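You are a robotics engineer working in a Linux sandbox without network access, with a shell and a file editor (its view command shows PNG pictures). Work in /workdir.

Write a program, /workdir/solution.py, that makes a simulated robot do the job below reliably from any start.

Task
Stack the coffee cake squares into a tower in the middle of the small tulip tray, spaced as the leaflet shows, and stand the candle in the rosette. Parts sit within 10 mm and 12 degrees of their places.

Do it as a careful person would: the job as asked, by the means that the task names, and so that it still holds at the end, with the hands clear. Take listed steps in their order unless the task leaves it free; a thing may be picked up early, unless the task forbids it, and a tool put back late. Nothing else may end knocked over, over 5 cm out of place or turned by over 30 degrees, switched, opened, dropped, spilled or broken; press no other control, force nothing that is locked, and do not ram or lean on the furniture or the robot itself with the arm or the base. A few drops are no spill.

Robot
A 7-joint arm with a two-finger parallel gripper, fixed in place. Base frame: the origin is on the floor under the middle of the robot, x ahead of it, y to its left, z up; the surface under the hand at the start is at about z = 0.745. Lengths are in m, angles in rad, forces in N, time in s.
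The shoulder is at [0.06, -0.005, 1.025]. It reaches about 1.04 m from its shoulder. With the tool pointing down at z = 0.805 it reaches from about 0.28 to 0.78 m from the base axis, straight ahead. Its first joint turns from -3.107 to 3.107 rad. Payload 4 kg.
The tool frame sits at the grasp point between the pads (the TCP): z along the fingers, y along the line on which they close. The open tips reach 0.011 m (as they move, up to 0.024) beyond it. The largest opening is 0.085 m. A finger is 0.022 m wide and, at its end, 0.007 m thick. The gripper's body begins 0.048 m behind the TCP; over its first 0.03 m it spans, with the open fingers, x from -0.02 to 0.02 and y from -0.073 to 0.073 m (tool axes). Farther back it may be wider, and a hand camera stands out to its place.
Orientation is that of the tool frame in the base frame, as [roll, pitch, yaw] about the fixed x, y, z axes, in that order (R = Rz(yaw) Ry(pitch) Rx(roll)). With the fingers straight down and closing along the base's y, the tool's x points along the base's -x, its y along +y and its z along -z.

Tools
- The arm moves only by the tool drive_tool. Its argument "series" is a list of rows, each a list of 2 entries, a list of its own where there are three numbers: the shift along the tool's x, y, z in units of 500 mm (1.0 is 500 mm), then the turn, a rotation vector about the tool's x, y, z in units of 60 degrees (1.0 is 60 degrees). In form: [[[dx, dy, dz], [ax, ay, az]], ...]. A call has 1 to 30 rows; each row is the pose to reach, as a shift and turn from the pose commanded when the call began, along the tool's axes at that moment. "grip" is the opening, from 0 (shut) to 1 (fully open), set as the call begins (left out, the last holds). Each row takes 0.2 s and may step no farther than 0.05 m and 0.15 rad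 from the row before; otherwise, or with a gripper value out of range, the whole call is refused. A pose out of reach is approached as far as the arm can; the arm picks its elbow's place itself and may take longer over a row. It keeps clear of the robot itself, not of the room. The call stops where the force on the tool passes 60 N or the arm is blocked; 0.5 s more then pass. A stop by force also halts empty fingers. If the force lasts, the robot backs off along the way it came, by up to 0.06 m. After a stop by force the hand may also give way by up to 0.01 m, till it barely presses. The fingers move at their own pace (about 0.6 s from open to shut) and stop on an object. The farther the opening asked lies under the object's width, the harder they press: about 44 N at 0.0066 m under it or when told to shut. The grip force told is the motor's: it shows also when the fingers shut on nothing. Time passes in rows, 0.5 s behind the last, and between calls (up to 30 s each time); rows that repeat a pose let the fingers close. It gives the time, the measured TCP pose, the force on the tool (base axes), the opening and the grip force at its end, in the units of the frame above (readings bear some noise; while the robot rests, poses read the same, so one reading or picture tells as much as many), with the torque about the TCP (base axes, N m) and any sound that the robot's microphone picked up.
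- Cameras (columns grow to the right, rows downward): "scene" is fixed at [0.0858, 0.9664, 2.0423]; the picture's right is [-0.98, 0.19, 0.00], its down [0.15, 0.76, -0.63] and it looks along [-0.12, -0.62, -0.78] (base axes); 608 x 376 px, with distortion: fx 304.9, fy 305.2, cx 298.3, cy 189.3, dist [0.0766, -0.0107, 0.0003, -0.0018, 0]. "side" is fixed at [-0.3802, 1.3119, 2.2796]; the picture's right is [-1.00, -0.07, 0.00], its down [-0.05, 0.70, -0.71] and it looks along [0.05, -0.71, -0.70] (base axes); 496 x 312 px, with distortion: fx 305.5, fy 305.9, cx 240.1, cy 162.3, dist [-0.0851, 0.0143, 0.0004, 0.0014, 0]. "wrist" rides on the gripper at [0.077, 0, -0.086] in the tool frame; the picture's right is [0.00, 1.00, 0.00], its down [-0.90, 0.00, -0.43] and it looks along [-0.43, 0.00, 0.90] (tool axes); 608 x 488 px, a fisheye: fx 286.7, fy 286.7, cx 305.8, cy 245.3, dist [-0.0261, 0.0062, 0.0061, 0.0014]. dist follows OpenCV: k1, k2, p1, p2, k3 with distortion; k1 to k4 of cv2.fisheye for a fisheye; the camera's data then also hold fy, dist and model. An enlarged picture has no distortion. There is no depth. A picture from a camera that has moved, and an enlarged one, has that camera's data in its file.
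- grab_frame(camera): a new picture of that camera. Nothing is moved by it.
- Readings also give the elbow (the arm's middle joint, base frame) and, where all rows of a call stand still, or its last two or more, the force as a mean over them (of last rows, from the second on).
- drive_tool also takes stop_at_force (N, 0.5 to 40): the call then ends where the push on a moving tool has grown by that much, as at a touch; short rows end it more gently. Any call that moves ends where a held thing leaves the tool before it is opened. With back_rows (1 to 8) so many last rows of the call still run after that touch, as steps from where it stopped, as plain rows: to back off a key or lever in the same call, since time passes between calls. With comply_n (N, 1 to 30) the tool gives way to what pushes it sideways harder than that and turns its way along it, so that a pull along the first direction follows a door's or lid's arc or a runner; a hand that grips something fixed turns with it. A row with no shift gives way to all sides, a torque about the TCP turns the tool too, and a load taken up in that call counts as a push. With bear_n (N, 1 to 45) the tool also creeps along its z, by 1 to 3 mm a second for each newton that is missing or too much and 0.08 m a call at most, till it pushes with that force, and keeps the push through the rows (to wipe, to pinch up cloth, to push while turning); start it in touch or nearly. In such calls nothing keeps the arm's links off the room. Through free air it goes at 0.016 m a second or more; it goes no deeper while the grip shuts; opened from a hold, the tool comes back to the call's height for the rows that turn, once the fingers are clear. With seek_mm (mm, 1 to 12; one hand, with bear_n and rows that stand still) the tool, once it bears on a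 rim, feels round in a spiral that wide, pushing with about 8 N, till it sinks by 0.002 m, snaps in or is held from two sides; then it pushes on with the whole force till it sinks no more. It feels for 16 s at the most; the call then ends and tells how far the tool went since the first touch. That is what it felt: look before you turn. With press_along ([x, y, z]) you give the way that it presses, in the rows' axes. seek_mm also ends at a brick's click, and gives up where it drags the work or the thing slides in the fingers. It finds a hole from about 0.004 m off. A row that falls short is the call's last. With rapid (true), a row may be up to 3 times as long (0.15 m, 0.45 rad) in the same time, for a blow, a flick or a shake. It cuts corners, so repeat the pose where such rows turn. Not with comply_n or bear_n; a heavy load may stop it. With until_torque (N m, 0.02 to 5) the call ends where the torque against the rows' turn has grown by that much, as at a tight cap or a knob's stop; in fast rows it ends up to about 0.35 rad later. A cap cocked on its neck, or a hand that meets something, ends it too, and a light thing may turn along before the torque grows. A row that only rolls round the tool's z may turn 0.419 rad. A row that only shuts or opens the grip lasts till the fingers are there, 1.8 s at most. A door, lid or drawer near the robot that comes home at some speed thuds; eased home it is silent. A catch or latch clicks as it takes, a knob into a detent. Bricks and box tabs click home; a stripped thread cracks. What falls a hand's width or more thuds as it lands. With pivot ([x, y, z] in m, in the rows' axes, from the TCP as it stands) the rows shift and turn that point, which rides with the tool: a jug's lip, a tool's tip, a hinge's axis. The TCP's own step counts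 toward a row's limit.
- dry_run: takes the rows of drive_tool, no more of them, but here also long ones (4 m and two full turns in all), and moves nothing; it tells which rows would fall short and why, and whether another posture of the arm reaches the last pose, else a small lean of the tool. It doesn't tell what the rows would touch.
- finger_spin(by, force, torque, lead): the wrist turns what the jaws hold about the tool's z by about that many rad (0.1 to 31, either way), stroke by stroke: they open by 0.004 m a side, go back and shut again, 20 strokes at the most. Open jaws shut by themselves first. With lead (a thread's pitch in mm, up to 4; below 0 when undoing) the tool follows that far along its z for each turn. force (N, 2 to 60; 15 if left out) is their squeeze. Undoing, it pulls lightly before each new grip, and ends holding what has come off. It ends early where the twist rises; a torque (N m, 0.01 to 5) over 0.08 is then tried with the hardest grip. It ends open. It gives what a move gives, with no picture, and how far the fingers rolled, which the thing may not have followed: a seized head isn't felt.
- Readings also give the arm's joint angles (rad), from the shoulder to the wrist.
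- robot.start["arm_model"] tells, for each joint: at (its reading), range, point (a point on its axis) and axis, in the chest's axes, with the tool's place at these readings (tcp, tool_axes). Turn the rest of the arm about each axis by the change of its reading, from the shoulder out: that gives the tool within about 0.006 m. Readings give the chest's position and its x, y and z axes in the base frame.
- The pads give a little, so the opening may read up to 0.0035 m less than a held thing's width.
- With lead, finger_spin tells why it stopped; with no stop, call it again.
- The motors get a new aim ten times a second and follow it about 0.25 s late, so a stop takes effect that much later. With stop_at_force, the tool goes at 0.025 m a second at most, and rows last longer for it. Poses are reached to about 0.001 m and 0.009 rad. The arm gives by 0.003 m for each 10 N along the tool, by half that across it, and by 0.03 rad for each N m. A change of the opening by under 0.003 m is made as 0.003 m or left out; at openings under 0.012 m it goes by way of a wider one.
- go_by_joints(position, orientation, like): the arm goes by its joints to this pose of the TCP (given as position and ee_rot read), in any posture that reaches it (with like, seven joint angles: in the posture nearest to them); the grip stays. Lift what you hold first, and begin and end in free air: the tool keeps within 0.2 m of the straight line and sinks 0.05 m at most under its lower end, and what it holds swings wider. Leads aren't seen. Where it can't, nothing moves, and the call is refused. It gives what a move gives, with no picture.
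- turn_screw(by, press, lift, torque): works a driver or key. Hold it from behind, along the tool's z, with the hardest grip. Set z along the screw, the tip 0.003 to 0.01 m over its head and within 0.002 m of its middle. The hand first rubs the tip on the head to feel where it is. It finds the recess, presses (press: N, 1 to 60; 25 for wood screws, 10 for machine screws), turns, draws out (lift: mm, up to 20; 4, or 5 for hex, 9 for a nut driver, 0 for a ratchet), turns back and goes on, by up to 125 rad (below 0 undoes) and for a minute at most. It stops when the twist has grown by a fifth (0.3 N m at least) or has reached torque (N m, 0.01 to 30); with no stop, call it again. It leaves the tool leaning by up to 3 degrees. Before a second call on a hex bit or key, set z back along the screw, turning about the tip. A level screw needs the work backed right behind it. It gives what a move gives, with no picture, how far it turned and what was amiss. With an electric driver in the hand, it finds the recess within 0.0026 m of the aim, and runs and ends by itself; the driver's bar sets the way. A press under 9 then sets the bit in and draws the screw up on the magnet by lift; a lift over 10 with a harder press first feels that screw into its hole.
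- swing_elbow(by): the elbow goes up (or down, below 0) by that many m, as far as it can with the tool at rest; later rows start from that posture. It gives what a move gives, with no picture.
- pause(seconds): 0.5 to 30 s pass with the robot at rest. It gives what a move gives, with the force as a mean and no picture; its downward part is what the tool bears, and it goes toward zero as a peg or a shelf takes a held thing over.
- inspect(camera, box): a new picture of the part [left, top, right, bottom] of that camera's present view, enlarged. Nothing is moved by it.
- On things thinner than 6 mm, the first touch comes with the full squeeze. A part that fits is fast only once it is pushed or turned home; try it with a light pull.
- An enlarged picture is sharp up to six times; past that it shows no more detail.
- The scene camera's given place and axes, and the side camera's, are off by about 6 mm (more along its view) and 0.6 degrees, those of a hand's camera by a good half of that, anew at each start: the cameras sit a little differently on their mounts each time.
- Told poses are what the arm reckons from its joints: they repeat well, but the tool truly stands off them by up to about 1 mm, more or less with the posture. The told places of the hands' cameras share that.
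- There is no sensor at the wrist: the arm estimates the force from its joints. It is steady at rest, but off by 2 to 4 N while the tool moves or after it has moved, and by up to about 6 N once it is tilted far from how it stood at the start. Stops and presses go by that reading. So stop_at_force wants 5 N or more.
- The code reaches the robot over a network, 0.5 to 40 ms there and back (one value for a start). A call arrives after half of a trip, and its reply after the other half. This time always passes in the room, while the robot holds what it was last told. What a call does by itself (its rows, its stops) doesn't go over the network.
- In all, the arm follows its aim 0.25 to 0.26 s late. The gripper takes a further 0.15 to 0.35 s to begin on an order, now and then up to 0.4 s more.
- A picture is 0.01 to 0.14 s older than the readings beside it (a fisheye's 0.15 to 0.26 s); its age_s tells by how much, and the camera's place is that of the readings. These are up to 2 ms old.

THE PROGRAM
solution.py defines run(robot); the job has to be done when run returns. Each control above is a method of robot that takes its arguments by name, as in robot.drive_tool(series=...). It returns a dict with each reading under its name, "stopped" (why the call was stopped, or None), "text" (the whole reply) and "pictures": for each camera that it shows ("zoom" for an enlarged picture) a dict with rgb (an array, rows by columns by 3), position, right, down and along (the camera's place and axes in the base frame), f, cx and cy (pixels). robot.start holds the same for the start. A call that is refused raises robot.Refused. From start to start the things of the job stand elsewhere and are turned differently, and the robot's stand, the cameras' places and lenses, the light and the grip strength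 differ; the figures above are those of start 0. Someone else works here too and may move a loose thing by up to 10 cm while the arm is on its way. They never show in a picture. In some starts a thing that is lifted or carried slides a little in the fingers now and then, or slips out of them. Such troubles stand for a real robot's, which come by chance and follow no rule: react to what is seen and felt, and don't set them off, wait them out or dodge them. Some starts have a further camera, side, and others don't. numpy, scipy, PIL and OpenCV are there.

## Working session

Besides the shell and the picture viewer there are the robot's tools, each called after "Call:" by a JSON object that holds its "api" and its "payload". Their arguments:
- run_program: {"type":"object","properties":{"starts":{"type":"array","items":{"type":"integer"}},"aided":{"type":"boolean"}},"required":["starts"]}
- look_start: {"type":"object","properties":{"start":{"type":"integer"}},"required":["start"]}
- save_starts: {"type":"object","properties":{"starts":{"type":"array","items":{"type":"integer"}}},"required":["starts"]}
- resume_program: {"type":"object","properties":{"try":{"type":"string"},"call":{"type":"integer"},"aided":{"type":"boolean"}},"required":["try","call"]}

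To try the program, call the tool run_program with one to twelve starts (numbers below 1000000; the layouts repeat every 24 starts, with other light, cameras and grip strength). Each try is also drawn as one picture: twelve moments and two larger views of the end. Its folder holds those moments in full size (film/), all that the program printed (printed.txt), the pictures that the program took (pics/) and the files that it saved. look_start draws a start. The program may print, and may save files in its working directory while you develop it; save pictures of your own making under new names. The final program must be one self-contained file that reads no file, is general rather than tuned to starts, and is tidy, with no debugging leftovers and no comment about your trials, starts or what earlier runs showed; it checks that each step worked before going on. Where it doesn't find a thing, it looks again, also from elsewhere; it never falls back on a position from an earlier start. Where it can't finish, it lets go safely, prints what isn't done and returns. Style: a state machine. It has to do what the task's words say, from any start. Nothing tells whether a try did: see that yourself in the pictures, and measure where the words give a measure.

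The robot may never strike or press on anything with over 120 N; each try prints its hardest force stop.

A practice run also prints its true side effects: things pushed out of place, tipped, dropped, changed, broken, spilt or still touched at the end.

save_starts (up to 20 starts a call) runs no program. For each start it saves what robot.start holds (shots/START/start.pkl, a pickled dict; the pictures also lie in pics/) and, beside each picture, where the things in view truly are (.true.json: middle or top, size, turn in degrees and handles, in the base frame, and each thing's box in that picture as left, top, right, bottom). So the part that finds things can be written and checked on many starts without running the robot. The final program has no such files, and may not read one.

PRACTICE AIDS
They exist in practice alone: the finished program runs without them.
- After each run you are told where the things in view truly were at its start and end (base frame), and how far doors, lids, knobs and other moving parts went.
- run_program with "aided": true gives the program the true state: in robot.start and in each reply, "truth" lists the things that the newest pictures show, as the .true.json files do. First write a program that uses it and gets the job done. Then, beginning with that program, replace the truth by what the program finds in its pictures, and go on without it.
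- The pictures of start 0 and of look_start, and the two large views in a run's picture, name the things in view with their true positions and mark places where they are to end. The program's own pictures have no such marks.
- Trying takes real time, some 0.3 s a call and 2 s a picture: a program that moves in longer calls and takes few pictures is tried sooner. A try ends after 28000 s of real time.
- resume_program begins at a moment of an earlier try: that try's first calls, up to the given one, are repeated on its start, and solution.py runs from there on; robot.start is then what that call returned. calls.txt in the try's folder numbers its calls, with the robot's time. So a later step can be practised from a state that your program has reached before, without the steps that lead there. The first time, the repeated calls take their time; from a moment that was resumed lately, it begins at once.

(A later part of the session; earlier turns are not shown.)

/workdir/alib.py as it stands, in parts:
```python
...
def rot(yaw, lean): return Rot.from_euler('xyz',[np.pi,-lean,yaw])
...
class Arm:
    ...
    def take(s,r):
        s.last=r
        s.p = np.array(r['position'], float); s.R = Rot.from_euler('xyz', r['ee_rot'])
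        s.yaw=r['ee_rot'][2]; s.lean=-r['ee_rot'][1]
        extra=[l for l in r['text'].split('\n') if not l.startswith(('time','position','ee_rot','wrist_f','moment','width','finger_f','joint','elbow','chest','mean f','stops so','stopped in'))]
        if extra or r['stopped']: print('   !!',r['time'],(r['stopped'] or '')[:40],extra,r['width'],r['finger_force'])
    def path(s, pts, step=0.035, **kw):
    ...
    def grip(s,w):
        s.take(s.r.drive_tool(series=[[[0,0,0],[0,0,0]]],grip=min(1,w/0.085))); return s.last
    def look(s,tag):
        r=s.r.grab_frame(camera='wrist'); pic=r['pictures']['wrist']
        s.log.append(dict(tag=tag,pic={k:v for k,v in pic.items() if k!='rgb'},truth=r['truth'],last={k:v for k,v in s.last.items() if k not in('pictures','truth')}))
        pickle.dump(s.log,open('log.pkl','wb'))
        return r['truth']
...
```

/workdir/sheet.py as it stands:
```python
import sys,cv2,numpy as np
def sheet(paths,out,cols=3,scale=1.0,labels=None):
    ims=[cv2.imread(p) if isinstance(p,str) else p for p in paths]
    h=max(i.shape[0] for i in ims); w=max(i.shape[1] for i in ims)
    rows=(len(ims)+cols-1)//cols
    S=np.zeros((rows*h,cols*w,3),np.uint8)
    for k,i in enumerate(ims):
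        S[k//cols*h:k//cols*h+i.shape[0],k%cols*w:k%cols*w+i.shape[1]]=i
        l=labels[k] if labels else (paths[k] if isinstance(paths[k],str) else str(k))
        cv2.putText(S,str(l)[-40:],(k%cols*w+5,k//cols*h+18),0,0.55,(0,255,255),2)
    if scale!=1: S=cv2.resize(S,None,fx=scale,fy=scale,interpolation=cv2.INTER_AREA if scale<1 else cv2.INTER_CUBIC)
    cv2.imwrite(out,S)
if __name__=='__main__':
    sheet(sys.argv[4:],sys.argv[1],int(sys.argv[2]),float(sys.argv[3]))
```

Call:
{"api": "run_program", "payload": {"starts": [12,15], "aided": true}}

```text
start 12: the program ran to its end; ended at 876 s after 743 calls; force stops 0; side effects: none; picture: runs/016_start12/film.png
truly, at the start (base frame, m): small tulip tray middle [0.595, -0.063, 0.761], turned -89.0 degrees; chocolate-topped cake square middle [0.646, -0.286, 0.773], turned -88.0 degrees; white-iced cake square middle [0.489, -0.4, 0.773], turned 162.0 degrees; white-iced cake square middle [0.655, 0.164, 0.773], turned -91.0 degrees; white-iced cake square middle [0.486, -0.287, 0.773], turned -83.0 degrees; chocolate-topped cake square middle [0.566, -0.368, 0.773], turned -84.0 degrees; chocolate-topped cake square middle [0.726, -0.285, 0.773], turned -85.0 degrees; white-iced cake square middle [0.495, 0.164, 0.773], turned -91.0 degrees; chocolate-topped cake square middle [0.571, 0.256, 0.773], turned -73.0 degrees; chocolate-topped cake square middle [0.646, -0.368, 0.773], turned -87.0 degrees; coffee-iced cake square middle [0.593, 0.153, 0.773], turned -90.0 degrees; coffee-iced cake square middle [0.495, 0.246, 0.773], turned -89.0 degrees; coffee-iced cake square middle [0.735, 0.246, 0.773], turned -93.0 degrees; coffee-iced cake square middle [0.566, -0.286, 0.773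], turned -84.0 degrees; rosette cake square middle [0.655, 0.246, 0.78], turned -96.0 degrees; birthday candle middle [0.726, -0.367, 0.798], turned -90.0 degrees
truly, at the end (base frame, m): small tulip tray middle [0.595, -0.063, 0.761], turned -89.0 degrees; chocolate-topped cake square middle [0.647, -0.285, 0.773], turned -88.0 degrees; white-iced cake square middle [0.49, -0.4, 0.773], turned 162.0 degrees; white-iced cake square middle [0.657, 0.164, 0.773], turned -91.0 degrees; white-iced cake square middle [0.488, -0.287, 0.773], turned -83.0 degrees; chocolate-topped cake square middle [0.571, -0.366, 0.773], turned -84.0 degrees; chocolate-topped cake square middle [0.726, -0.285, 0.773], turned -85.0 degrees; white-iced cake square middle [0.497, 0.165, 0.773], turned -91.0 degrees; chocolate-topped cake square middle [0.581, 0.26, 0.773], turned -73.0 degrees; chocolate-topped cake square middle [0.646, -0.368, 0.773], turned -87.0 degrees; coffee-iced cake square middle [0.593, 0.153, 0.773], turned -90.0 degrees; coffee-iced cake square middle [0.495, 0.246, 0.773], turned -89.0 degrees; coffee-iced cake square middle [0.735, 0.246, 0.773], turned -93.0 degrees; coffee-iced cake square middle [0.566, -0.286, 0.773], turned -84.0 degrees; rosette cake square middle [0.655, 0.246, 0.78], turned -96.0 degrees; birthday candle middle [0.726, -0.367, 0.798], turned -90.0 degrees

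start 15: the program ran to its end; ended at 845 s after 743 calls; force stops 0; side effects: none; picture: runs/016_start15/film.png
truly, at the start (base frame, m): small tulip tray middle [0.541, -0.084, 0.761], turned 6.0 degrees; chocolate-topped cake square middle [0.655, -0.284, 0.773], turned -88.0 degrees; white-iced cake square middle [0.495, -0.366, 0.773], turned -94.0 degrees; white-iced cake square middle [0.648, 0.165, 0.773], turned -93.0 degrees; white-iced cake square middle [0.495, -0.284, 0.773], turned -83.0 degrees; chocolate-topped cake square middle [0.561, -0.367, 0.773], turned -178.0 degrees; chocolate-topped cake square middle [0.735, -0.284, 0.773], turned -85.0 degrees; white-iced cake square middle [0.489, 0.17, 0.773], turned -93.0 degrees; chocolate-topped cake square middle [0.571, 0.249, 0.773], turned -92.0 degrees; chocolate-topped cake square middle [0.655, -0.366, 0.773], turned -88.0 degrees; coffee-iced cake square middle [0.568, 0.167, 0.773], turned -98.0 degrees; coffee-iced cake square middle [0.491, 0.252, 0.773], turned -91.0 degrees; coffee-iced cake square middle [0.731, 0.244, 0.773], turned -95.0 degrees; coffee-iced cake square middle [0.575, -0.284, 0.773], turned -85.0 degrees; rosette cake square middle [0.651, 0.247, 0.78], turned -98.0 degrees; birthday candle middle [0.735, -0.366, 0.798], turned -90.0 degrees
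truly, at the end (base frame, m): small tulip tray middle [0.541, -0.084, 0.761], turned 6.0 degrees; chocolate-topped cake square middle [0.66, -0.283, 0.773], turned -88.0 degrees; white-iced cake square middle [0.498, -0.367, 0.773], turned -94.0 degrees; white-iced cake square middle [0.686, 0.161, 0.772], turned -86.0 degrees; white-iced cake square middle [0.499, -0.284, 0.773], turned -83.0 degrees; chocolate-topped cake square middle [0.565, -0.367, 0.773], turned -178.0 degrees; chocolate-topped cake square middle [0.735, -0.284, 0.773], turned -85.0 degrees; white-iced cake square middle [0.488, 0.17, 0.773], turned -93.0 degrees; chocolate-topped cake square middle [0.573, 0.25, 0.773], turned -92.0 degrees; chocolate-topped cake square middle [0.655, -0.366, 0.773], turned -88.0 degrees; coffee-iced cake square middle [0.569, 0.167, 0.773], turned -98.0 degrees; coffee-iced cake square middle [0.491, 0.251, 0.773], turned -91.0 degrees; coffee-iced cake square middle [0.731, 0.244, 0.773], turned -95.0 degrees; coffee-iced cake square middle [0.575, -0.284, 0.773], turned -85.0 degrees; rosette cake square middle [0.651, 0.247, 0.78], turned -98.0 degrees; birthday candle middle [0.735, -0.366, 0.798], turned -90.0 degrees
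```

```bash
cd /workdir; cat runs/016*/out.txt
```

```text
(60, 44) choco [0.646, -0.286, 0.773] 0 |  | ok ['45.2/2.1 45.2/2.0', '45.2/2.3 45.2/1.9', '45.2/2.4 45.2/1.9']
(51, 44) white [0.489, -0.4, 0.773] 1 | 45.6/1.8! 40.8/11.8 | ok ['44.9/2.6 44.9/1.7', '44.9/1.6 44.9/2.1', '44.9/2.3 44.9/1.7']
(60, 45.3) white [0.655, 0.164, 0.773] 2 | 46.1/1.1! 46.1/1.0 ; 46.7/1.3! 46.4/0.7 | ok ['45.6/1.8 45.6/1.5', '46.1/1.1 46.1/1.5', '45.6/1.5 45.6/1.6']
(60, 43) white [0.486, -0.287, 0.773] 5 | 46.4/0.8! 43.5/3.3 ; 44.0/4.2 53.2/0.0 ; 40.5/14.7 44.0/3.8 ; 42.8/14.1 46.1/5.9 ; 42.8/4.5 44.0/3.6 | ok ['44.4/2.3 44.4/2.0', '44.0/3.8 44.0/3.4', '44.0/2.9 44.4/3.0']
(60, 47.5, 44) choco [0.566, -0.368, 0.773] 17 | 47.6/0.8 39.9/12.1! 45.2/1.7 ; 47.6/1.2 45.6/1.9! 54.1/0.1 ; 47.9/0.1 54.1/0.0! 44.9/1.6 ; 47.9/0.0 54.1/0.0 39.9/11.2 ; 47.9/0.0 39.6/10.8 45.2/1.6 ; 47.9/0.0 43.5/14.4 44.4/3.4 | ok ['47.9/0.4 44.4/2.5 44.4/2.2', '47.9/0.1 44.4/3.1 44.4/2.2', '47.9/0.3 44.4/2.4 44.4/2.4']
(60, 49, 46) white [0.495, 0.164, 0.773] 15 | 44.4/3.0 46.4/1.3 ; 40.5/9.0 47.6/0.4 ; 44.4/2.8 46.4/1.1 ; 40.8/8.8 47.3/0.5 ; 45.2/0.0 46.4/1.3 ; 41.1/0.3 46.7/0.8 | ok ['46.4/1.1 46.4/1.3', '46.7/0.8 46.7/1.1', '46.4/1.1 46.4/1.3']
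(52, 47, 43.5) choco [0.571, 0.256, 0.773] 18 | 47.6/1.2 44.9/5.2! 53.2/0.0 ; 47.9/0.0 39.6/12.3 46.1/7.2 ; 47.9/1.1 39.3/11.7 43.5/0.1 ; 47.9/0.9 39.3/11.8 44.4/2.9 ; 47.6/0.4 39.3/11.0 44.0/4.7 ; 47.9/0.4 39.6/11.8 43.5/3.9 | ok ['47.3/0.9 43.5/3.1 44.0/2.8', '47.3/1.3 43.5/3.2 44.0/2.7', '47.6/1.2 44.0/3.2 44.0/2.9']
(60, 44) choco [0.655, -0.284, 0.773] 9 | 46.8/0.0 44.4/1.5 ; 43.2/5.6 45.6/5.4 ; 37.9/11.2 44.9/5.8 ; 48.0/0.0! 44.9/1.4 ; 44.4/1.4! 44.4/1.8 ; 46.8/0.1! 44.9/1.9 | ok ['44.9/1.1 44.9/1.7', '44.4/2.2 44.4/1.7', '44.9/1.6 44.4/2.0']
(51, 44) white [0.495, -0.366, 0.773] 10 | 42.0/22.0 46.0/0.9 ; 53.6/1.9! 54.0/0.1 ; 43.2/6.5 44.9/1.6 ; 44.9/1.7 39.1/14.7 ; 43.7/8.1 45.1/2.0 ; 54.0/1.2! 44.9/1.3 | ok ['44.9/1.9 44.9/2.1', '43.9/2.9 43.9/2.8', '43.9/3.0 43.9/2.5']
(60, 45.3) white [0.648, 0.165, 0.773] 5 | 48.0/9.1 48.0/8.7 ; 45.6/1.8! 45.6/1.0 ; 46.8/3.5! 44.4/2.2 ; 49.2/0.2! 45.6/1.0 ; 35.5/0.1! 45.1/0.2 | ok ['44.9/2.1 44.9/1.6', '46.0/0.7 46.0/1.1', '44.9/2.4 44.9/1.7']
(60, 43) white [0.495, -0.284, 0.773] 9 | 41.5/14.5 43.7/2.3 ; 38.9/17.2 43.7/1.8 ; 49.6/2.4! 43.7/0.8 ; 42.8/8.5 43.7/2.2 ; 43.2/2.1! 43.2/1.7 ; 37.6/13.1 43.2/1.8 | ok ['43.9/2.5 43.9/2.6', '43.7/2.6 43.9/2.2', '42.8/2.1 42.8/2.0']
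(60, 47.5, 44) choco [0.561, -0.367, 0.773] 4 | 47.5/1.1 39.1/15.5 44.9/2.0 ; 47.5/0.1 37.9/10.8 44.9/6.9 ; 47.5/0.1 37.9/11.9 45.6/1.7 ; 47.5/0.0 38.4/12.6 44.9/2.0 | ok ['47.5/0.7 44.4/2.4 44.4/2.2', '47.5/0.7 43.9/1.3 44.4/2.0', '48.0/0.1 44.9/2.3 44.9/2.2']
(60, 49, 46) white [0.489, 0.17, 0.773] 8 | 44.9/1.6 44.9/2.1 ; 44.9/2.7 44.9/2.0 ; 44.9/1.3 44.9/2.0 ; 44.9/1.9 44.9/1.8 ; 44.9/1.3 44.9/1.7 ; 43.7/2.2 43.7/2.2 | ok ['46.4/1.6 46.4/0.8', '46.8/1.3 46.8/1.4', '45.1/1.2 45.1/1.6']
(52, 47, 43.5) choco [0.571, 0.249, 0.773] 0 |  | ok ['48.0/0.7 43.7/2.1 43.9/2.8', '48.0/0.9 43.7/2.7 43.9/2.5', '47.3/1.7 43.9/2.4 43.9/2.2']
```

```bash
cd /workdir; cat > exp.py <<'EOF'
import builtins
_f=open('out.txt','w')
def print(*a): builtins.print(*a,file=_f,flush=True)
def run(robot):
    a=Arm(robot)
    a.take(robot.go_by_joints(position=[0.55,0,1.08],orientation=[np.pi,-0.3,0],like=[0,0.4,0,1.4,0,1.1,0]))
    T=a.look('over'); cd=np.array([t for t in T if 'birthday' in t['name']][0]['centre']); az=np.arctan2(cd[1],cd[0]-0.06)
    for yaw,lean in((az+2.2,-0.55),):
        g=np.array([cd[0],cd[1],0.812])-rot(yaw,lean).apply([0,0,0.012])
        a.path([[0.6,-0.2,1.0,yaw,lean],[*g[:2],0.89,yaw,lean]],grip=0.4); a.path([[*g[:2],0.89,yaw,lean]]); a.look('chover'); print(a.last['joint angles'],a.p-g)
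        a.path([[*g,yaw,lean]],step=0.02); a.look('cat')
        robot.inspect(camera='wrist',box=[226,210,386,370])
        r=a.grip(0.008); print('grip',r['width'],r['finger_force'],r['wrist_force'])
        a.path([[*g[:2],g[2]+0.03,yaw,lean]],step=0.01)
        a.path([[*g[:2],0.88,yaw,lean],[0.6,-0.05,0.93,yaw,lean]]); V=a.look('clifted')
        robot.inspect(camera='wrist',box=[190,160,420,390])
        robot.inspect(camera='wrist',box=[256,170,356,270])
        a.path([[0.4,-0.05,0.93,yaw,lean]]); V=a.look('clifted')
        robot.inspect(camera='wrist',box=[190,160,420,390])
        a.path([[0.4,-0.05,0.81,yaw,lean]]); a.grip(0.05); a.path([[0.4,-0.05,0.88,yaw,lean],[0.33,-0.05,0.88,0,0.3]],grip=1); T=a.look('lying')
        c=[t for t in T if 'birthday' in t['name']][0]; print(c); c=c['centre']
        for yaw,lean,d in((0,0.3,0.06),(1.5,0.3,0.06),(-1.5,0.6,0.1)):
            p=np.array(c)+[0,0,0.2]-rot(yaw,lean).apply([0.077,0,-0.086]); q=[*p,yaw,lean]; a.path([q,q]); a.look('lying')
            robot.inspect(camera='wrist',box=[226,120,386,280])
EOF
cat alib.py exp.py > solution.py
```

```text
(no output)
```

Call:
{"api": "run_program", "payload": {"starts": [0], "aided": true}}

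```text
start 0: the program ran to its end; ended at 39 s after 30 calls; force stops 0; side effects: none; picture: runs/017_start0/film.png
truly, at the start (base frame, m): small tulip tray middle [0.587, -0.058, 0.761], turned -89.0 degrees; chocolate-topped cake square middle [0.655, -0.284, 0.773], turned -88.0 degrees; white-iced cake square middle [0.495, -0.366, 0.773], turned -94.0 degrees; white-iced cake square middle [0.655, 0.164, 0.773], turned -91.0 degrees; white-iced cake square middle [0.495, -0.284, 0.773], turned -83.0 degrees; chocolate-topped cake square middle [0.575, -0.366, 0.773], turned -84.0 degrees; chocolate-topped cake square middle [0.735, -0.284, 0.773], turned -85.0 degrees; white-iced cake square middle [0.495, 0.164, 0.773], turned -92.0 degrees; chocolate-topped cake square middle [0.575, 0.246, 0.773], turned -90.0 degrees; chocolate-topped cake square middle [0.655, -0.366, 0.773], turned -88.0 degrees; coffee-iced cake square middle [0.575, 0.164, 0.773], turned -96.0 degrees; coffee-iced cake square middle [0.495, 0.246, 0.773], turned -89.0 degrees; coffee-iced cake square middle [0.735, 0.246, 0.773], turned -93.0 degrees; coffee-iced cake square middle [0.575, -0.284, 0.773], turned -85.0 degrees; rosette cake square middle [0.655, 0.246, 0.78], turned -96.0 degrees; birthday candle middle [0.735, -0.366, 0.798], turned -90.0 degrees
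truly, at the end (base frame, m): small tulip tray middle [0.587, -0.058, 0.761], turned -89.0 degrees; chocolate-topped cake square middle [0.655, -0.284, 0.773], turned -88.0 degrees; white-iced cake square middle [0.495, -0.366, 0.773], turned -94.0 degrees; white-iced cake square middle [0.655, 0.164, 0.773], turned -91.0 degrees; white-iced cake square middle [0.495, -0.284, 0.773], turned -83.0 degrees; chocolate-topped cake square middle [0.575, -0.366, 0.773], turned -84.0 degrees; chocolate-topped cake square middle [0.735, -0.284, 0.773], turned -85.0 degrees; white-iced cake square middle [0.495, 0.164, 0.773], turned -92.0 degrees; chocolate-topped cake square middle [0.575, 0.246, 0.773], turned -90.0 degrees; chocolate-topped cake square middle [0.655, -0.366, 0.773], turned -88.0 degrees; coffee-iced cake square middle [0.575, 0.164, 0.773], turned -96.0 degrees; coffee-iced cake square middle [0.495, 0.246, 0.773], turned -89.0 degrees; coffee-iced cake square middle [0.735, 0.246, 0.773], turned -93.0 degrees; coffee-iced cake square middle [0.575, -0.284, 0.773], turned -85.0 degrees; rosette cake square middle [0.655, 0.246, 0.78], turned -96.0 degrees; birthday candle middle [0.4, -0.055, 0.785], turned -90.0 degrees
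```

```bash
cd /workdir; cat runs/017*/out.txt; ls runs/017*/pics/*.png | wc -l; python3 sheet.py v/a.png 4 0.8 $(ls runs/017*/pics/*wrist.png | sed -n '3,5p;7p') $(ls runs/017*/pics/*zoom.png)
```

```text
[-0.356, 1.112, -0.213, 0.663, 0.745, 1.223, 1.777] [0.00052772 0.00068261 0.06746971]
grip 0.0099 26.6 [-2.3, 0.4, -1.0]
{'name': 'birthday candle', 'centre': [0.4, -0.055, 0.785], 'size': [0.014, 0.014, 0.079], 'yaw': -90.0, 'tilt': 0, 'foot_top_z': [0.745, 0.824]}
19
```

View /workdir/v/a.png

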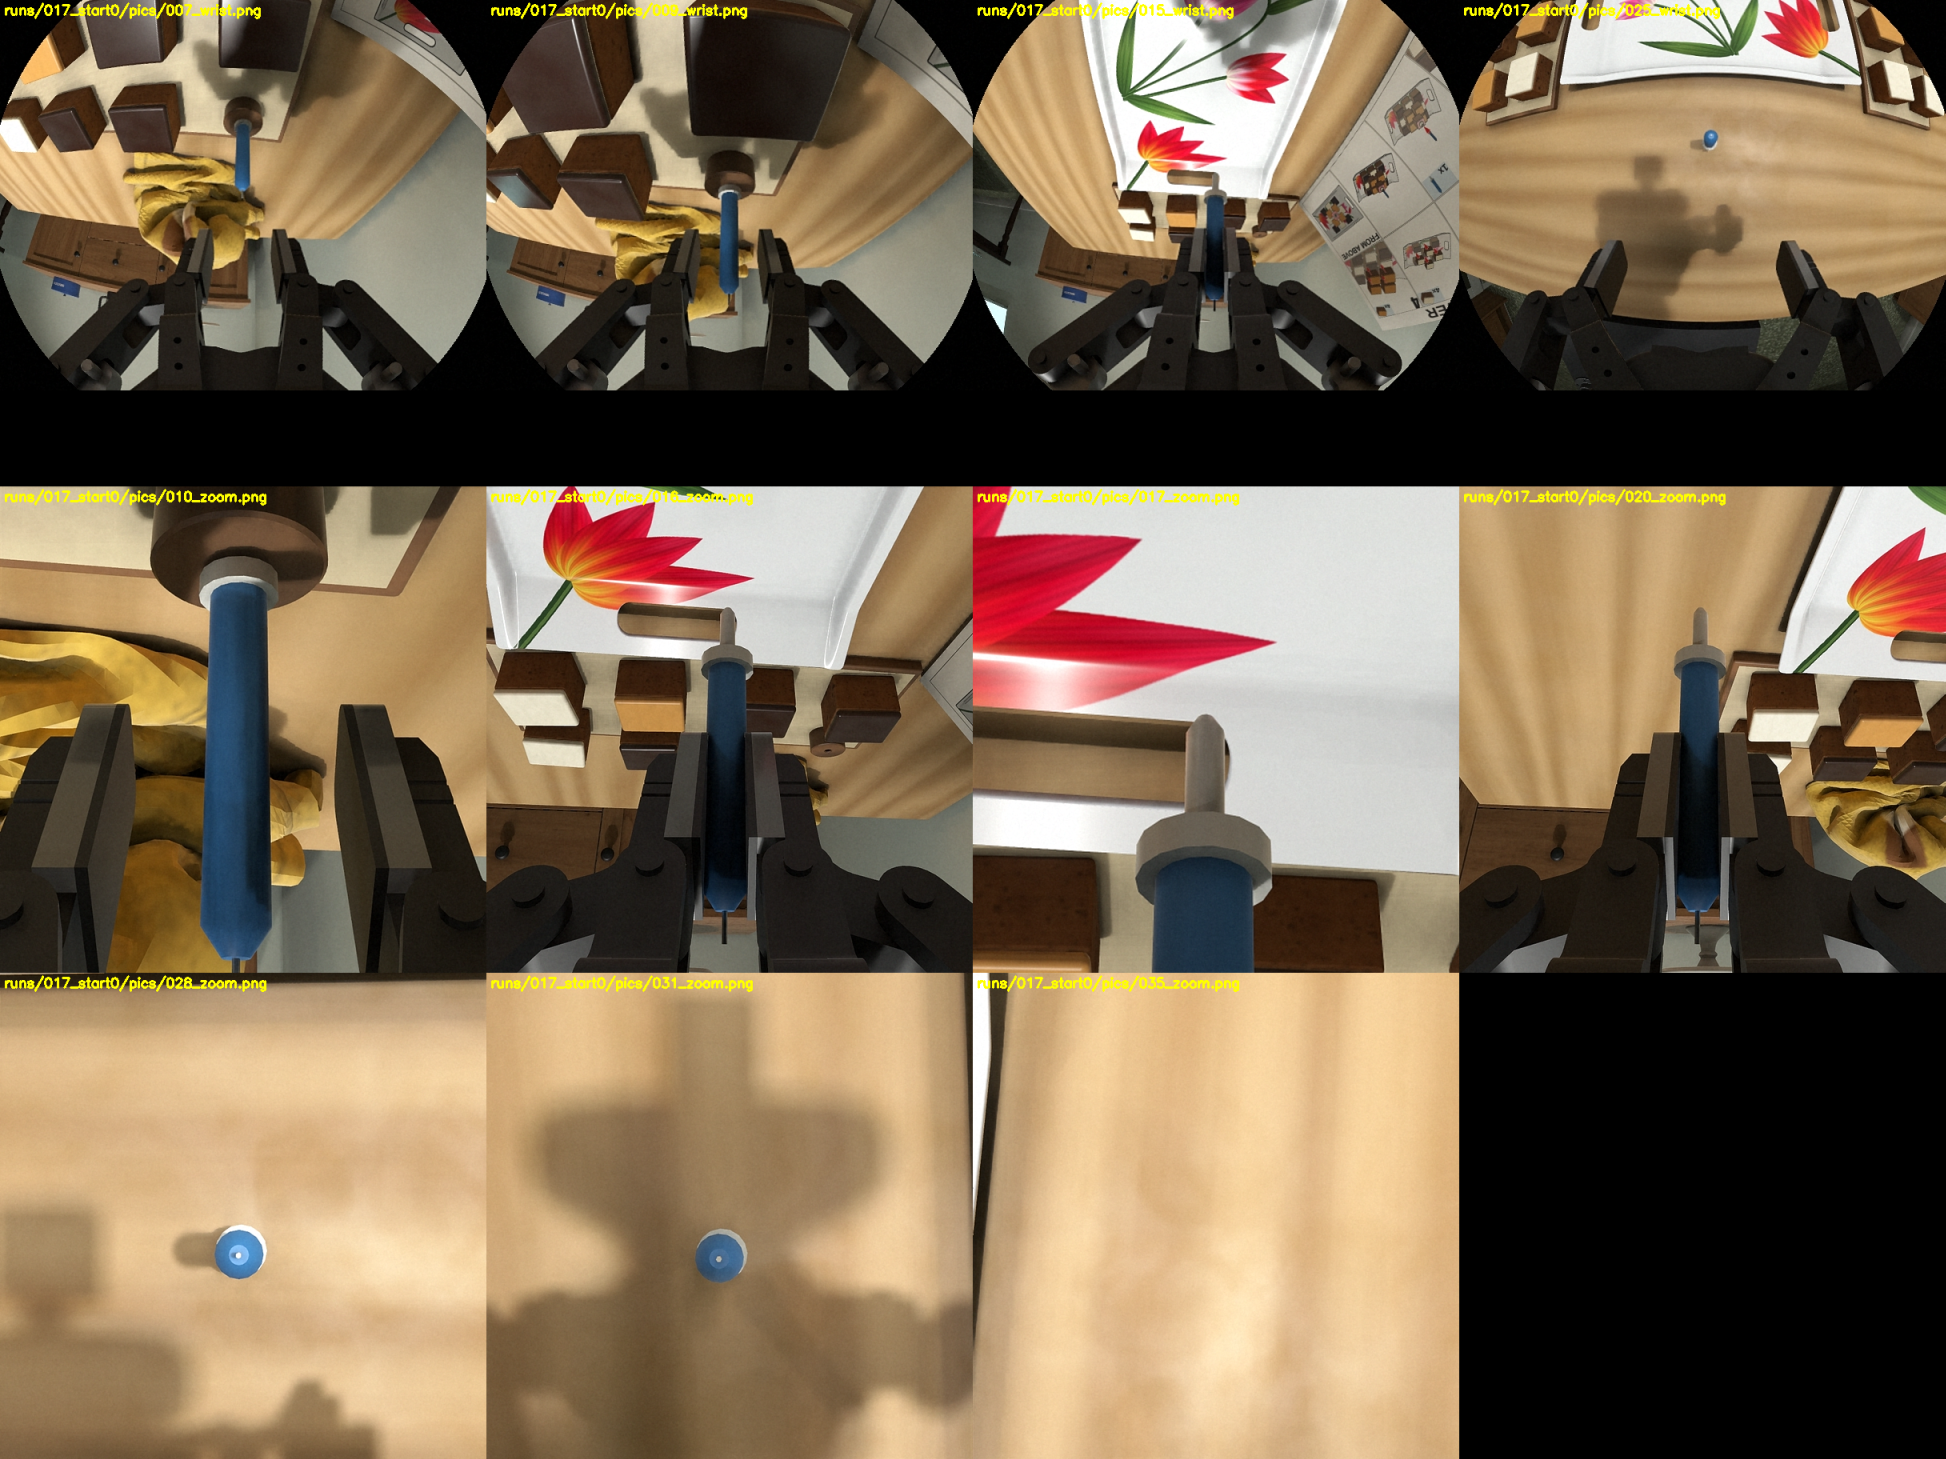

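```bash
cd /workdir && ls && ls src runs && cat src/a_things.py && cat mod.py ds.py
```

```text
aided.py
alib.py
built.py
cls.py
ds.py
exp.py
hand.py
hand2.py
lib.py
mod.py
mounts.pkl
odd.py
pics
plot.py
rim.py
rimfit.npy
runs
sheet.py
shots
solution.py
src
start0
stats.npy
stats.py
t1.py
t2.py
t3.py
t4.py
t5.py
t6.py
tools_dump.py
v
runs:
002_start1
004_start0
005_start0
006_start0
007_start0
008_start0
009_start0
010_start0
011_start10
011_start12
011_start14
011_start15
011_start4
011_start7
012_start0
013_start12
013_start15
014_start0
014_start10
014_start12
014_start14
014_start15
014_start16
014_start22
014_start4
014_start7
014_start9
015_start12
016_start12
016_start15
017_start0

src:
a_things.py
b_vision.py
"""Builds the cake tower of the leaflet on the tulip tray and stands the candle in its rosette.

Everything is found with the wrist camera by fitting shape models to its pictures. The job runs as
a state machine (class Job) that plans each move anew from what was last seen.
"""
from dataclasses import dataclass, replace
from functools import lru_cache
from itertools import product

import cv2
import numpy as np
from scipy.ndimage import maximum_filter
from scipy.spatial.transform import Rotation

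UP = np.array([0.0, 0.0, 1.0])
TABLE_HEIGHT = 0.745
WORK_AREA = np.array([[0.28, -0.62], [0.82, 0.62]])

CAKE_HALF = np.array([0.024, 0.024, 0.018])
ROSETTE_HALF = np.array([0.013, 0.013, 0.007])
KINDS = ("chocolate", "white", "coffee", "rosette")

TRAY_HALF = np.array([0.1665, 0.113])
TRAY_FLOOR, TRAY_SIDE, TRAY_END, TRAY_RAMP = 0.004, 0.0138, 0.033, 0.127

# The leaflet's places in building order: kind, offsets in pitches along the tray's axes, layer.
PITCH = 0.064
PLACES = ([("chocolate", 0, 0, 0)]
          + [("chocolate", i, j, 0) for i, j in product((1, -1), repeat=2)]
          + [("white", i, j, 0) for i, j in ((1, 0), (-1, 0), (0, 1), (0, -1))]
          + [("coffee", i, j, 1) for i, j in product((0.5, -0.5), repeat=2)]
          + [("rosette", 0, 0, 2)])


# ---------------------------------------------------------------- shapes

def unit(vector):
    return vector / np.linalg.norm(vector, axis=-1, keepdims=True)


def wrap(angle, period=2 * np.pi):
    return (angle + period / 2) % period - period / 2


def ramp(value, zero, one):
    return np.clip((value - zero) / (one - zero), 0, 1)


def turn(vector):
    return Rotation.from_rotvec(vector).as_matrix()


@dataclass(frozen=True, eq=False)
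class Frame:
    """A place and three axes (the columns of `axes`)."""
    centre: np.ndarray
    axes: np.ndarray

    def out(self, points):
        return np.asarray(points) @ self.axes.T + self.centre

    def local(self, points):
        return (np.asarray(points) - self.centre) @ self.axes

    def shifted(self, shift):
        return replace(self, centre=self.centre + shift)

    def nudged(self, step, axes=np.eye(3)):
        """Shifted by step[:3] and turned about its centre by step[3:6], both along `axes`."""
        return replace(self, centre=self.centre + axes @ step[:3], axes=turn(axes @ step[3:6]) @ self.axes)

    def carried(self, before, after):
        """Where it ends if it rides with a frame that goes from `before` to `after`."""
        return replace(self, centre=after.out(before.local(self.centre)),
                       axes=after.axes @ before.axes.T @ self.axes)

    @property
    def yaw(self):
        return np.arctan2(self.axes[1, 0], self.axes[0, 0])

    @property
    def tilt(self):
        return np.arccos(np.clip(self.axes[2, 2], -1, 1))


@dataclass(frozen=True, eq=False)
class Box(Frame):
    half: np.ndarray

    @property
    def height(self):
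        """From its centre to its highest or lowest corner."""
        return np.abs(self.axes[2]) @ self.half

    def entry(self, origin, rays):
        """How far along each ray the box begins; infinite where the ray misses it."""
        start, along = self.local(origin), rays @ self.axes + 1e-9
        low, high = (-self.half - start) / along, (self.half - start) / along
        near, far = np.minimum(low, high).max(-1), np.maximum(low, high).min(-1)
        return np.where((near < far) & (far > 0), near, np.inf)

    def distance(self, points):
        """Signed distance of points from the box, negative inside."""
        beyond = np.abs(self.local(points)) - self.half
        return np.linalg.norm(np.maximum(beyond, 0), axis=-1) + np.minimum(beyond.max(-1), 0)

    def skin(self, spacing):
        """Points all over its faces."""
        lines = [np.linspace(-h, h, int(np.ceil(2 * h / spacing)) + 1) for h in self.half]
        grid = np.stack(np.meshgrid(*lines), -1).reshape(-1, 3)
        return self.out(grid[np.isclose(np.abs(grid), self.half).any(1)])


def cake_faces():
    """Normal and corners (anticlockwise from outside) of the icing, the foot and the four sides.

    The corners are where the rounded edges appear to be."""
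    half, foot, icing, top = 0.0235, -0.0164, 0.0152, 0.0183
    square = half * np.array([[1, -1, 0], [1, 1, 0], [-1, 1, 0], [-1, -1, 0]])
    side = square[[0, 1, 1, 0]] + np.outer([foot, foot, icing, icing], UP)
    quarters = [turn(UP * k * np.pi / 2) for k in range(4)]
    normals = [UP, -UP] + [quarter[:, 0] for quarter in quarters]
    corners = [square + UP * top, square[::-1] + UP * foot] + [side @ quarter.T for quarter in quarters]
    return np.array(normals), np.array(corners)


FACE_NORMALS, FACE_CORNERS = cake_faces()
FACE_MIDDLES = FACE_CORNERS.mean(1)
FACE_SAMPLES = FACE_MIDDLES[:, None] + 0.78 * (
    np.concatenate([FACE_CORNERS, (FACE_CORNERS + np.roll(FACE_CORNERS, 1, 1)) / 2], 1) - FACE_MIDDLES[:, None])
EDGE_WAYS = np.roll(FACE_CORNERS, -1, 1) - FACE_CORNERS
EDGE_POINTS = FACE_CORNERS[:, :, None] + EDGE_WAYS[:, :, None] * np.linspace(0.12, 0.88, 8)[:, None]
EDGE_NEIGHBOURS = (np.cross(EDGE_WAYS, FACE_NORMALS[:, None]) @ FACE_NORMALS.T).argmax(-1)


@dataclass(frozen=True, eq=False)
class Cake(Frame):
    """A cake square; its z axis leaves through the icing."""
    kind: str

    @property
    def body(self):
        return Box(self.centre, self.axes, CAKE_HALF)

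    @property
    def boxes(self):
        rosette = Box(self.out(UP * (CAKE_HALF[2] + ROSETTE_HALF[2])), self.axes, ROSETTE_HALF)
        return [self.body, rosette] if self.kind == "rosette" else [self.body]

    def outline(self, eye):
        """Edge points, their directions, whether `eye` sees them, and the sign of the step outward."""
        facing = (unit(self.local(eye) - FACE_MIDDLES) * FACE_NORMALS).sum(1)
        shown = (facing[:, None] > 0.03) & (facing[EDGE_NEIGHBOURS] < 0.03)
        shown[2:, 2] = (facing[2:] > 0.1) & (self.kind != "chocolate")
        sign = np.ones((6, 4))
        sign[0] = self.kind == "chocolate"
        count = EDGE_POINTS.shape[2]
        return (self.out(EDGE_POINTS.reshape(-1, 3)), np.repeat(EDGE_WAYS.reshape(-1, 3) @ self.axes.T, count, 0),
                np.repeat(shown, count), np.repeat(sign, count))


def tray_rim():
    """Points round the rim, anticlockwise from above, and the rim's direction at each."""
    def half_rim(lead):
        x = np.linspace(0.16, -0.16, 41) - lead
        y = np.linspace(0.105, -0.105, 27) - lead
        height = np.interp(np.abs(x), [TRAY_RAMP, TRAY_HALF[0]], [TRAY_SIDE, TRAY_END - 0.001])
        points = np.vstack([np.c_[x, np.full_like(x, TRAY_HALF[1]), height],
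                            np.c_[np.full_like(y, -TRAY_HALF[0]), y, np.full_like(y, TRAY_END)]])
        return np.vstack([points, points * [-1, -1, 1]])
    return half_rim(0), unit(half_rim(0.001) - half_rim(0))


RIM_POINTS, RIM_WAYS = tray_rim()


class Tray(Frame):
    """The tray; its centre lies on the table and its x axis runs lengthwise."""

    @property
    def boxes(self):
        """The rim: low sides, and ends that rise in steps."""
        spans = [(0, TRAY_HALF[0], TRAY_HALF[1] - 0.014, TRAY_HALF[1], TRAY_SIDE),
                 (TRAY_RAMP - 0.004, TRAY_HALF[0], 0, TRAY_HALF[1], TRAY_SIDE),
                 (TRAY_RAMP + 0.008, TRAY_HALF[0], 0, TRAY_HALF[1], (TRAY_SIDE + TRAY_END) / 2),
                 (TRAY_RAMP + 0.022, TRAY_HALF[0], 0, TRAY_HALF[1], TRAY_END)]
        return [Box(self.out(np.array([i * (x0 + x1), j * (y0 + y1), top]) / 2), self.axes,
                    np.array([x1 - x0, y1 - y0, top]) / 2)
                for x0, x1, y0, y1, top in spans for i, j in product((1, -1), repeat=2)]

    def outline(self, eye):
        return (self.out(RIM_POINTS), RIM_WAYS @ self.axes.T, np.ones(len(RIM_POINTS), bool),
                -np.ones(len(RIM_POINTS)))


def finger_reach(opening):
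    """How far the finger tips stand beyond the TCP."""
    return 0.0225 - 2.75 * (opening - 0.015) ** 2


def hand_boxes(tool, opening):
    """Pads, their backs, the knuckles, the gripper's body and the camera."""
    tip, y = finger_reach(opening), opening / 2
    finger = [(-0.011, 0.011, y, y + 0.007, tip - 0.038, tip),
              (-0.0075, 0.0075, y + 0.007, y + 0.0135, tip - 0.043, tip - 0.006),
              (-0.0195, 0.0195, 0.8 * y + 0.004, y + 0.013, tip - 0.064, tip - 0.042),
              (-0.014, 0.014, y + 0.013, y + 0.032, tip - 0.068, tip - 0.046)]
    spans = finger + [(x0, x1, -y1, -y0, z0, z1) for x0, x1, y0, y1, z0, z1 in finger] + [
        (-0.02, 0.02, -0.073, 0.073, -0.1, -0.048),
        (-0.058, 0.04, -0.045, 0.045, -0.2, -0.085),
        (0.06, 0.1, -0.02, 0.02, -0.12, -0.075)]
    spans = np.reshape(spans, (-1, 3, 2))
    return [Box(tool.out(span.mean(1)), tool.axes, (span[:, 1] - span[:, 0]) / 2) for span in spans]

import glob,types,sys
def build():
    return ''.join(open(f).read() for f in sorted(glob.glob('/workdir/src/[a-y]_*.py')))
open('/workdir/built.py','w').write(build())
from built import *
import built
from ds import *
from sheet import sheet
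np.set_printoptions(precision=2,suppress=True,linewidth=200)
def tool_of(r): return Frame(np.array(r['position'],float),Rotation.from_euler('xyz',r['ee_rot']).as_matrix())
def mkview(l,mount=np.zeros(6)): return View(pic(l),hand_boxes(tool_of(l['last']),l['last']['width'])[:-2],mount)
def true_cakes(T):
    K=dict(choc='chocolate',whit='white',coff='coffee',rose='rosette')
    return [Cake(np.r_[t['centre'][:2],t['centre'][2]-0.007*(t['name'][:4]=='rose')],turn(UP*np.radians(t['yaw'])),K[t['name'][:4]]) for t in T if 'square' in t['name']]
def draw(view,things,scale=1,crop=None,gamma=1):
    im=cv2.resize((255*(view.rgb[...,::-1]/255)**gamma).astype(np.uint8),None,fx=scale,fy=scale,interpolation=cv2.INTER_CUBIC)
    for t in things:
        P,W,S,_=t.outline(view.camera.centre); d=view.depth([b for o in things if o is not t and not isinstance(o,Tray) for b in o.boxes]); S=S&view.lookup(P,d)[2]
        for u in view.project(P[S]): cv2.circle(im,tuple(np.round((u+.5)*scale-.5).astype(int)),1,(0,255,0),-1)
    return im
import pickle,glob,cv2,numpy as np,os
def load(run):
    log=pickle.load(open(f'/workdir/runs/{run}/log.pkl','rb'))
    files=sorted(f for f in glob.glob(f'/workdir/runs/{run}/pics/*_wrist.png') if not f.endswith('000_wrist.png'))
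    assert len(files)==len(log),(len(files),len(log))
    for l,f in zip(log,files):
        l['file']=f
    return log
def pic(l):
    p=dict(l['pic']); p['rgb']=cv2.imread(l['file'])[:,:,::-1].copy(); return p
CAL=[f'014_start{s}' for s in (0,4,7,10,12,14,15,9,16,22)]
FULL=['010_start0']+[f'011_start{s}' for s in (4,7,10,12,14,15)]
```

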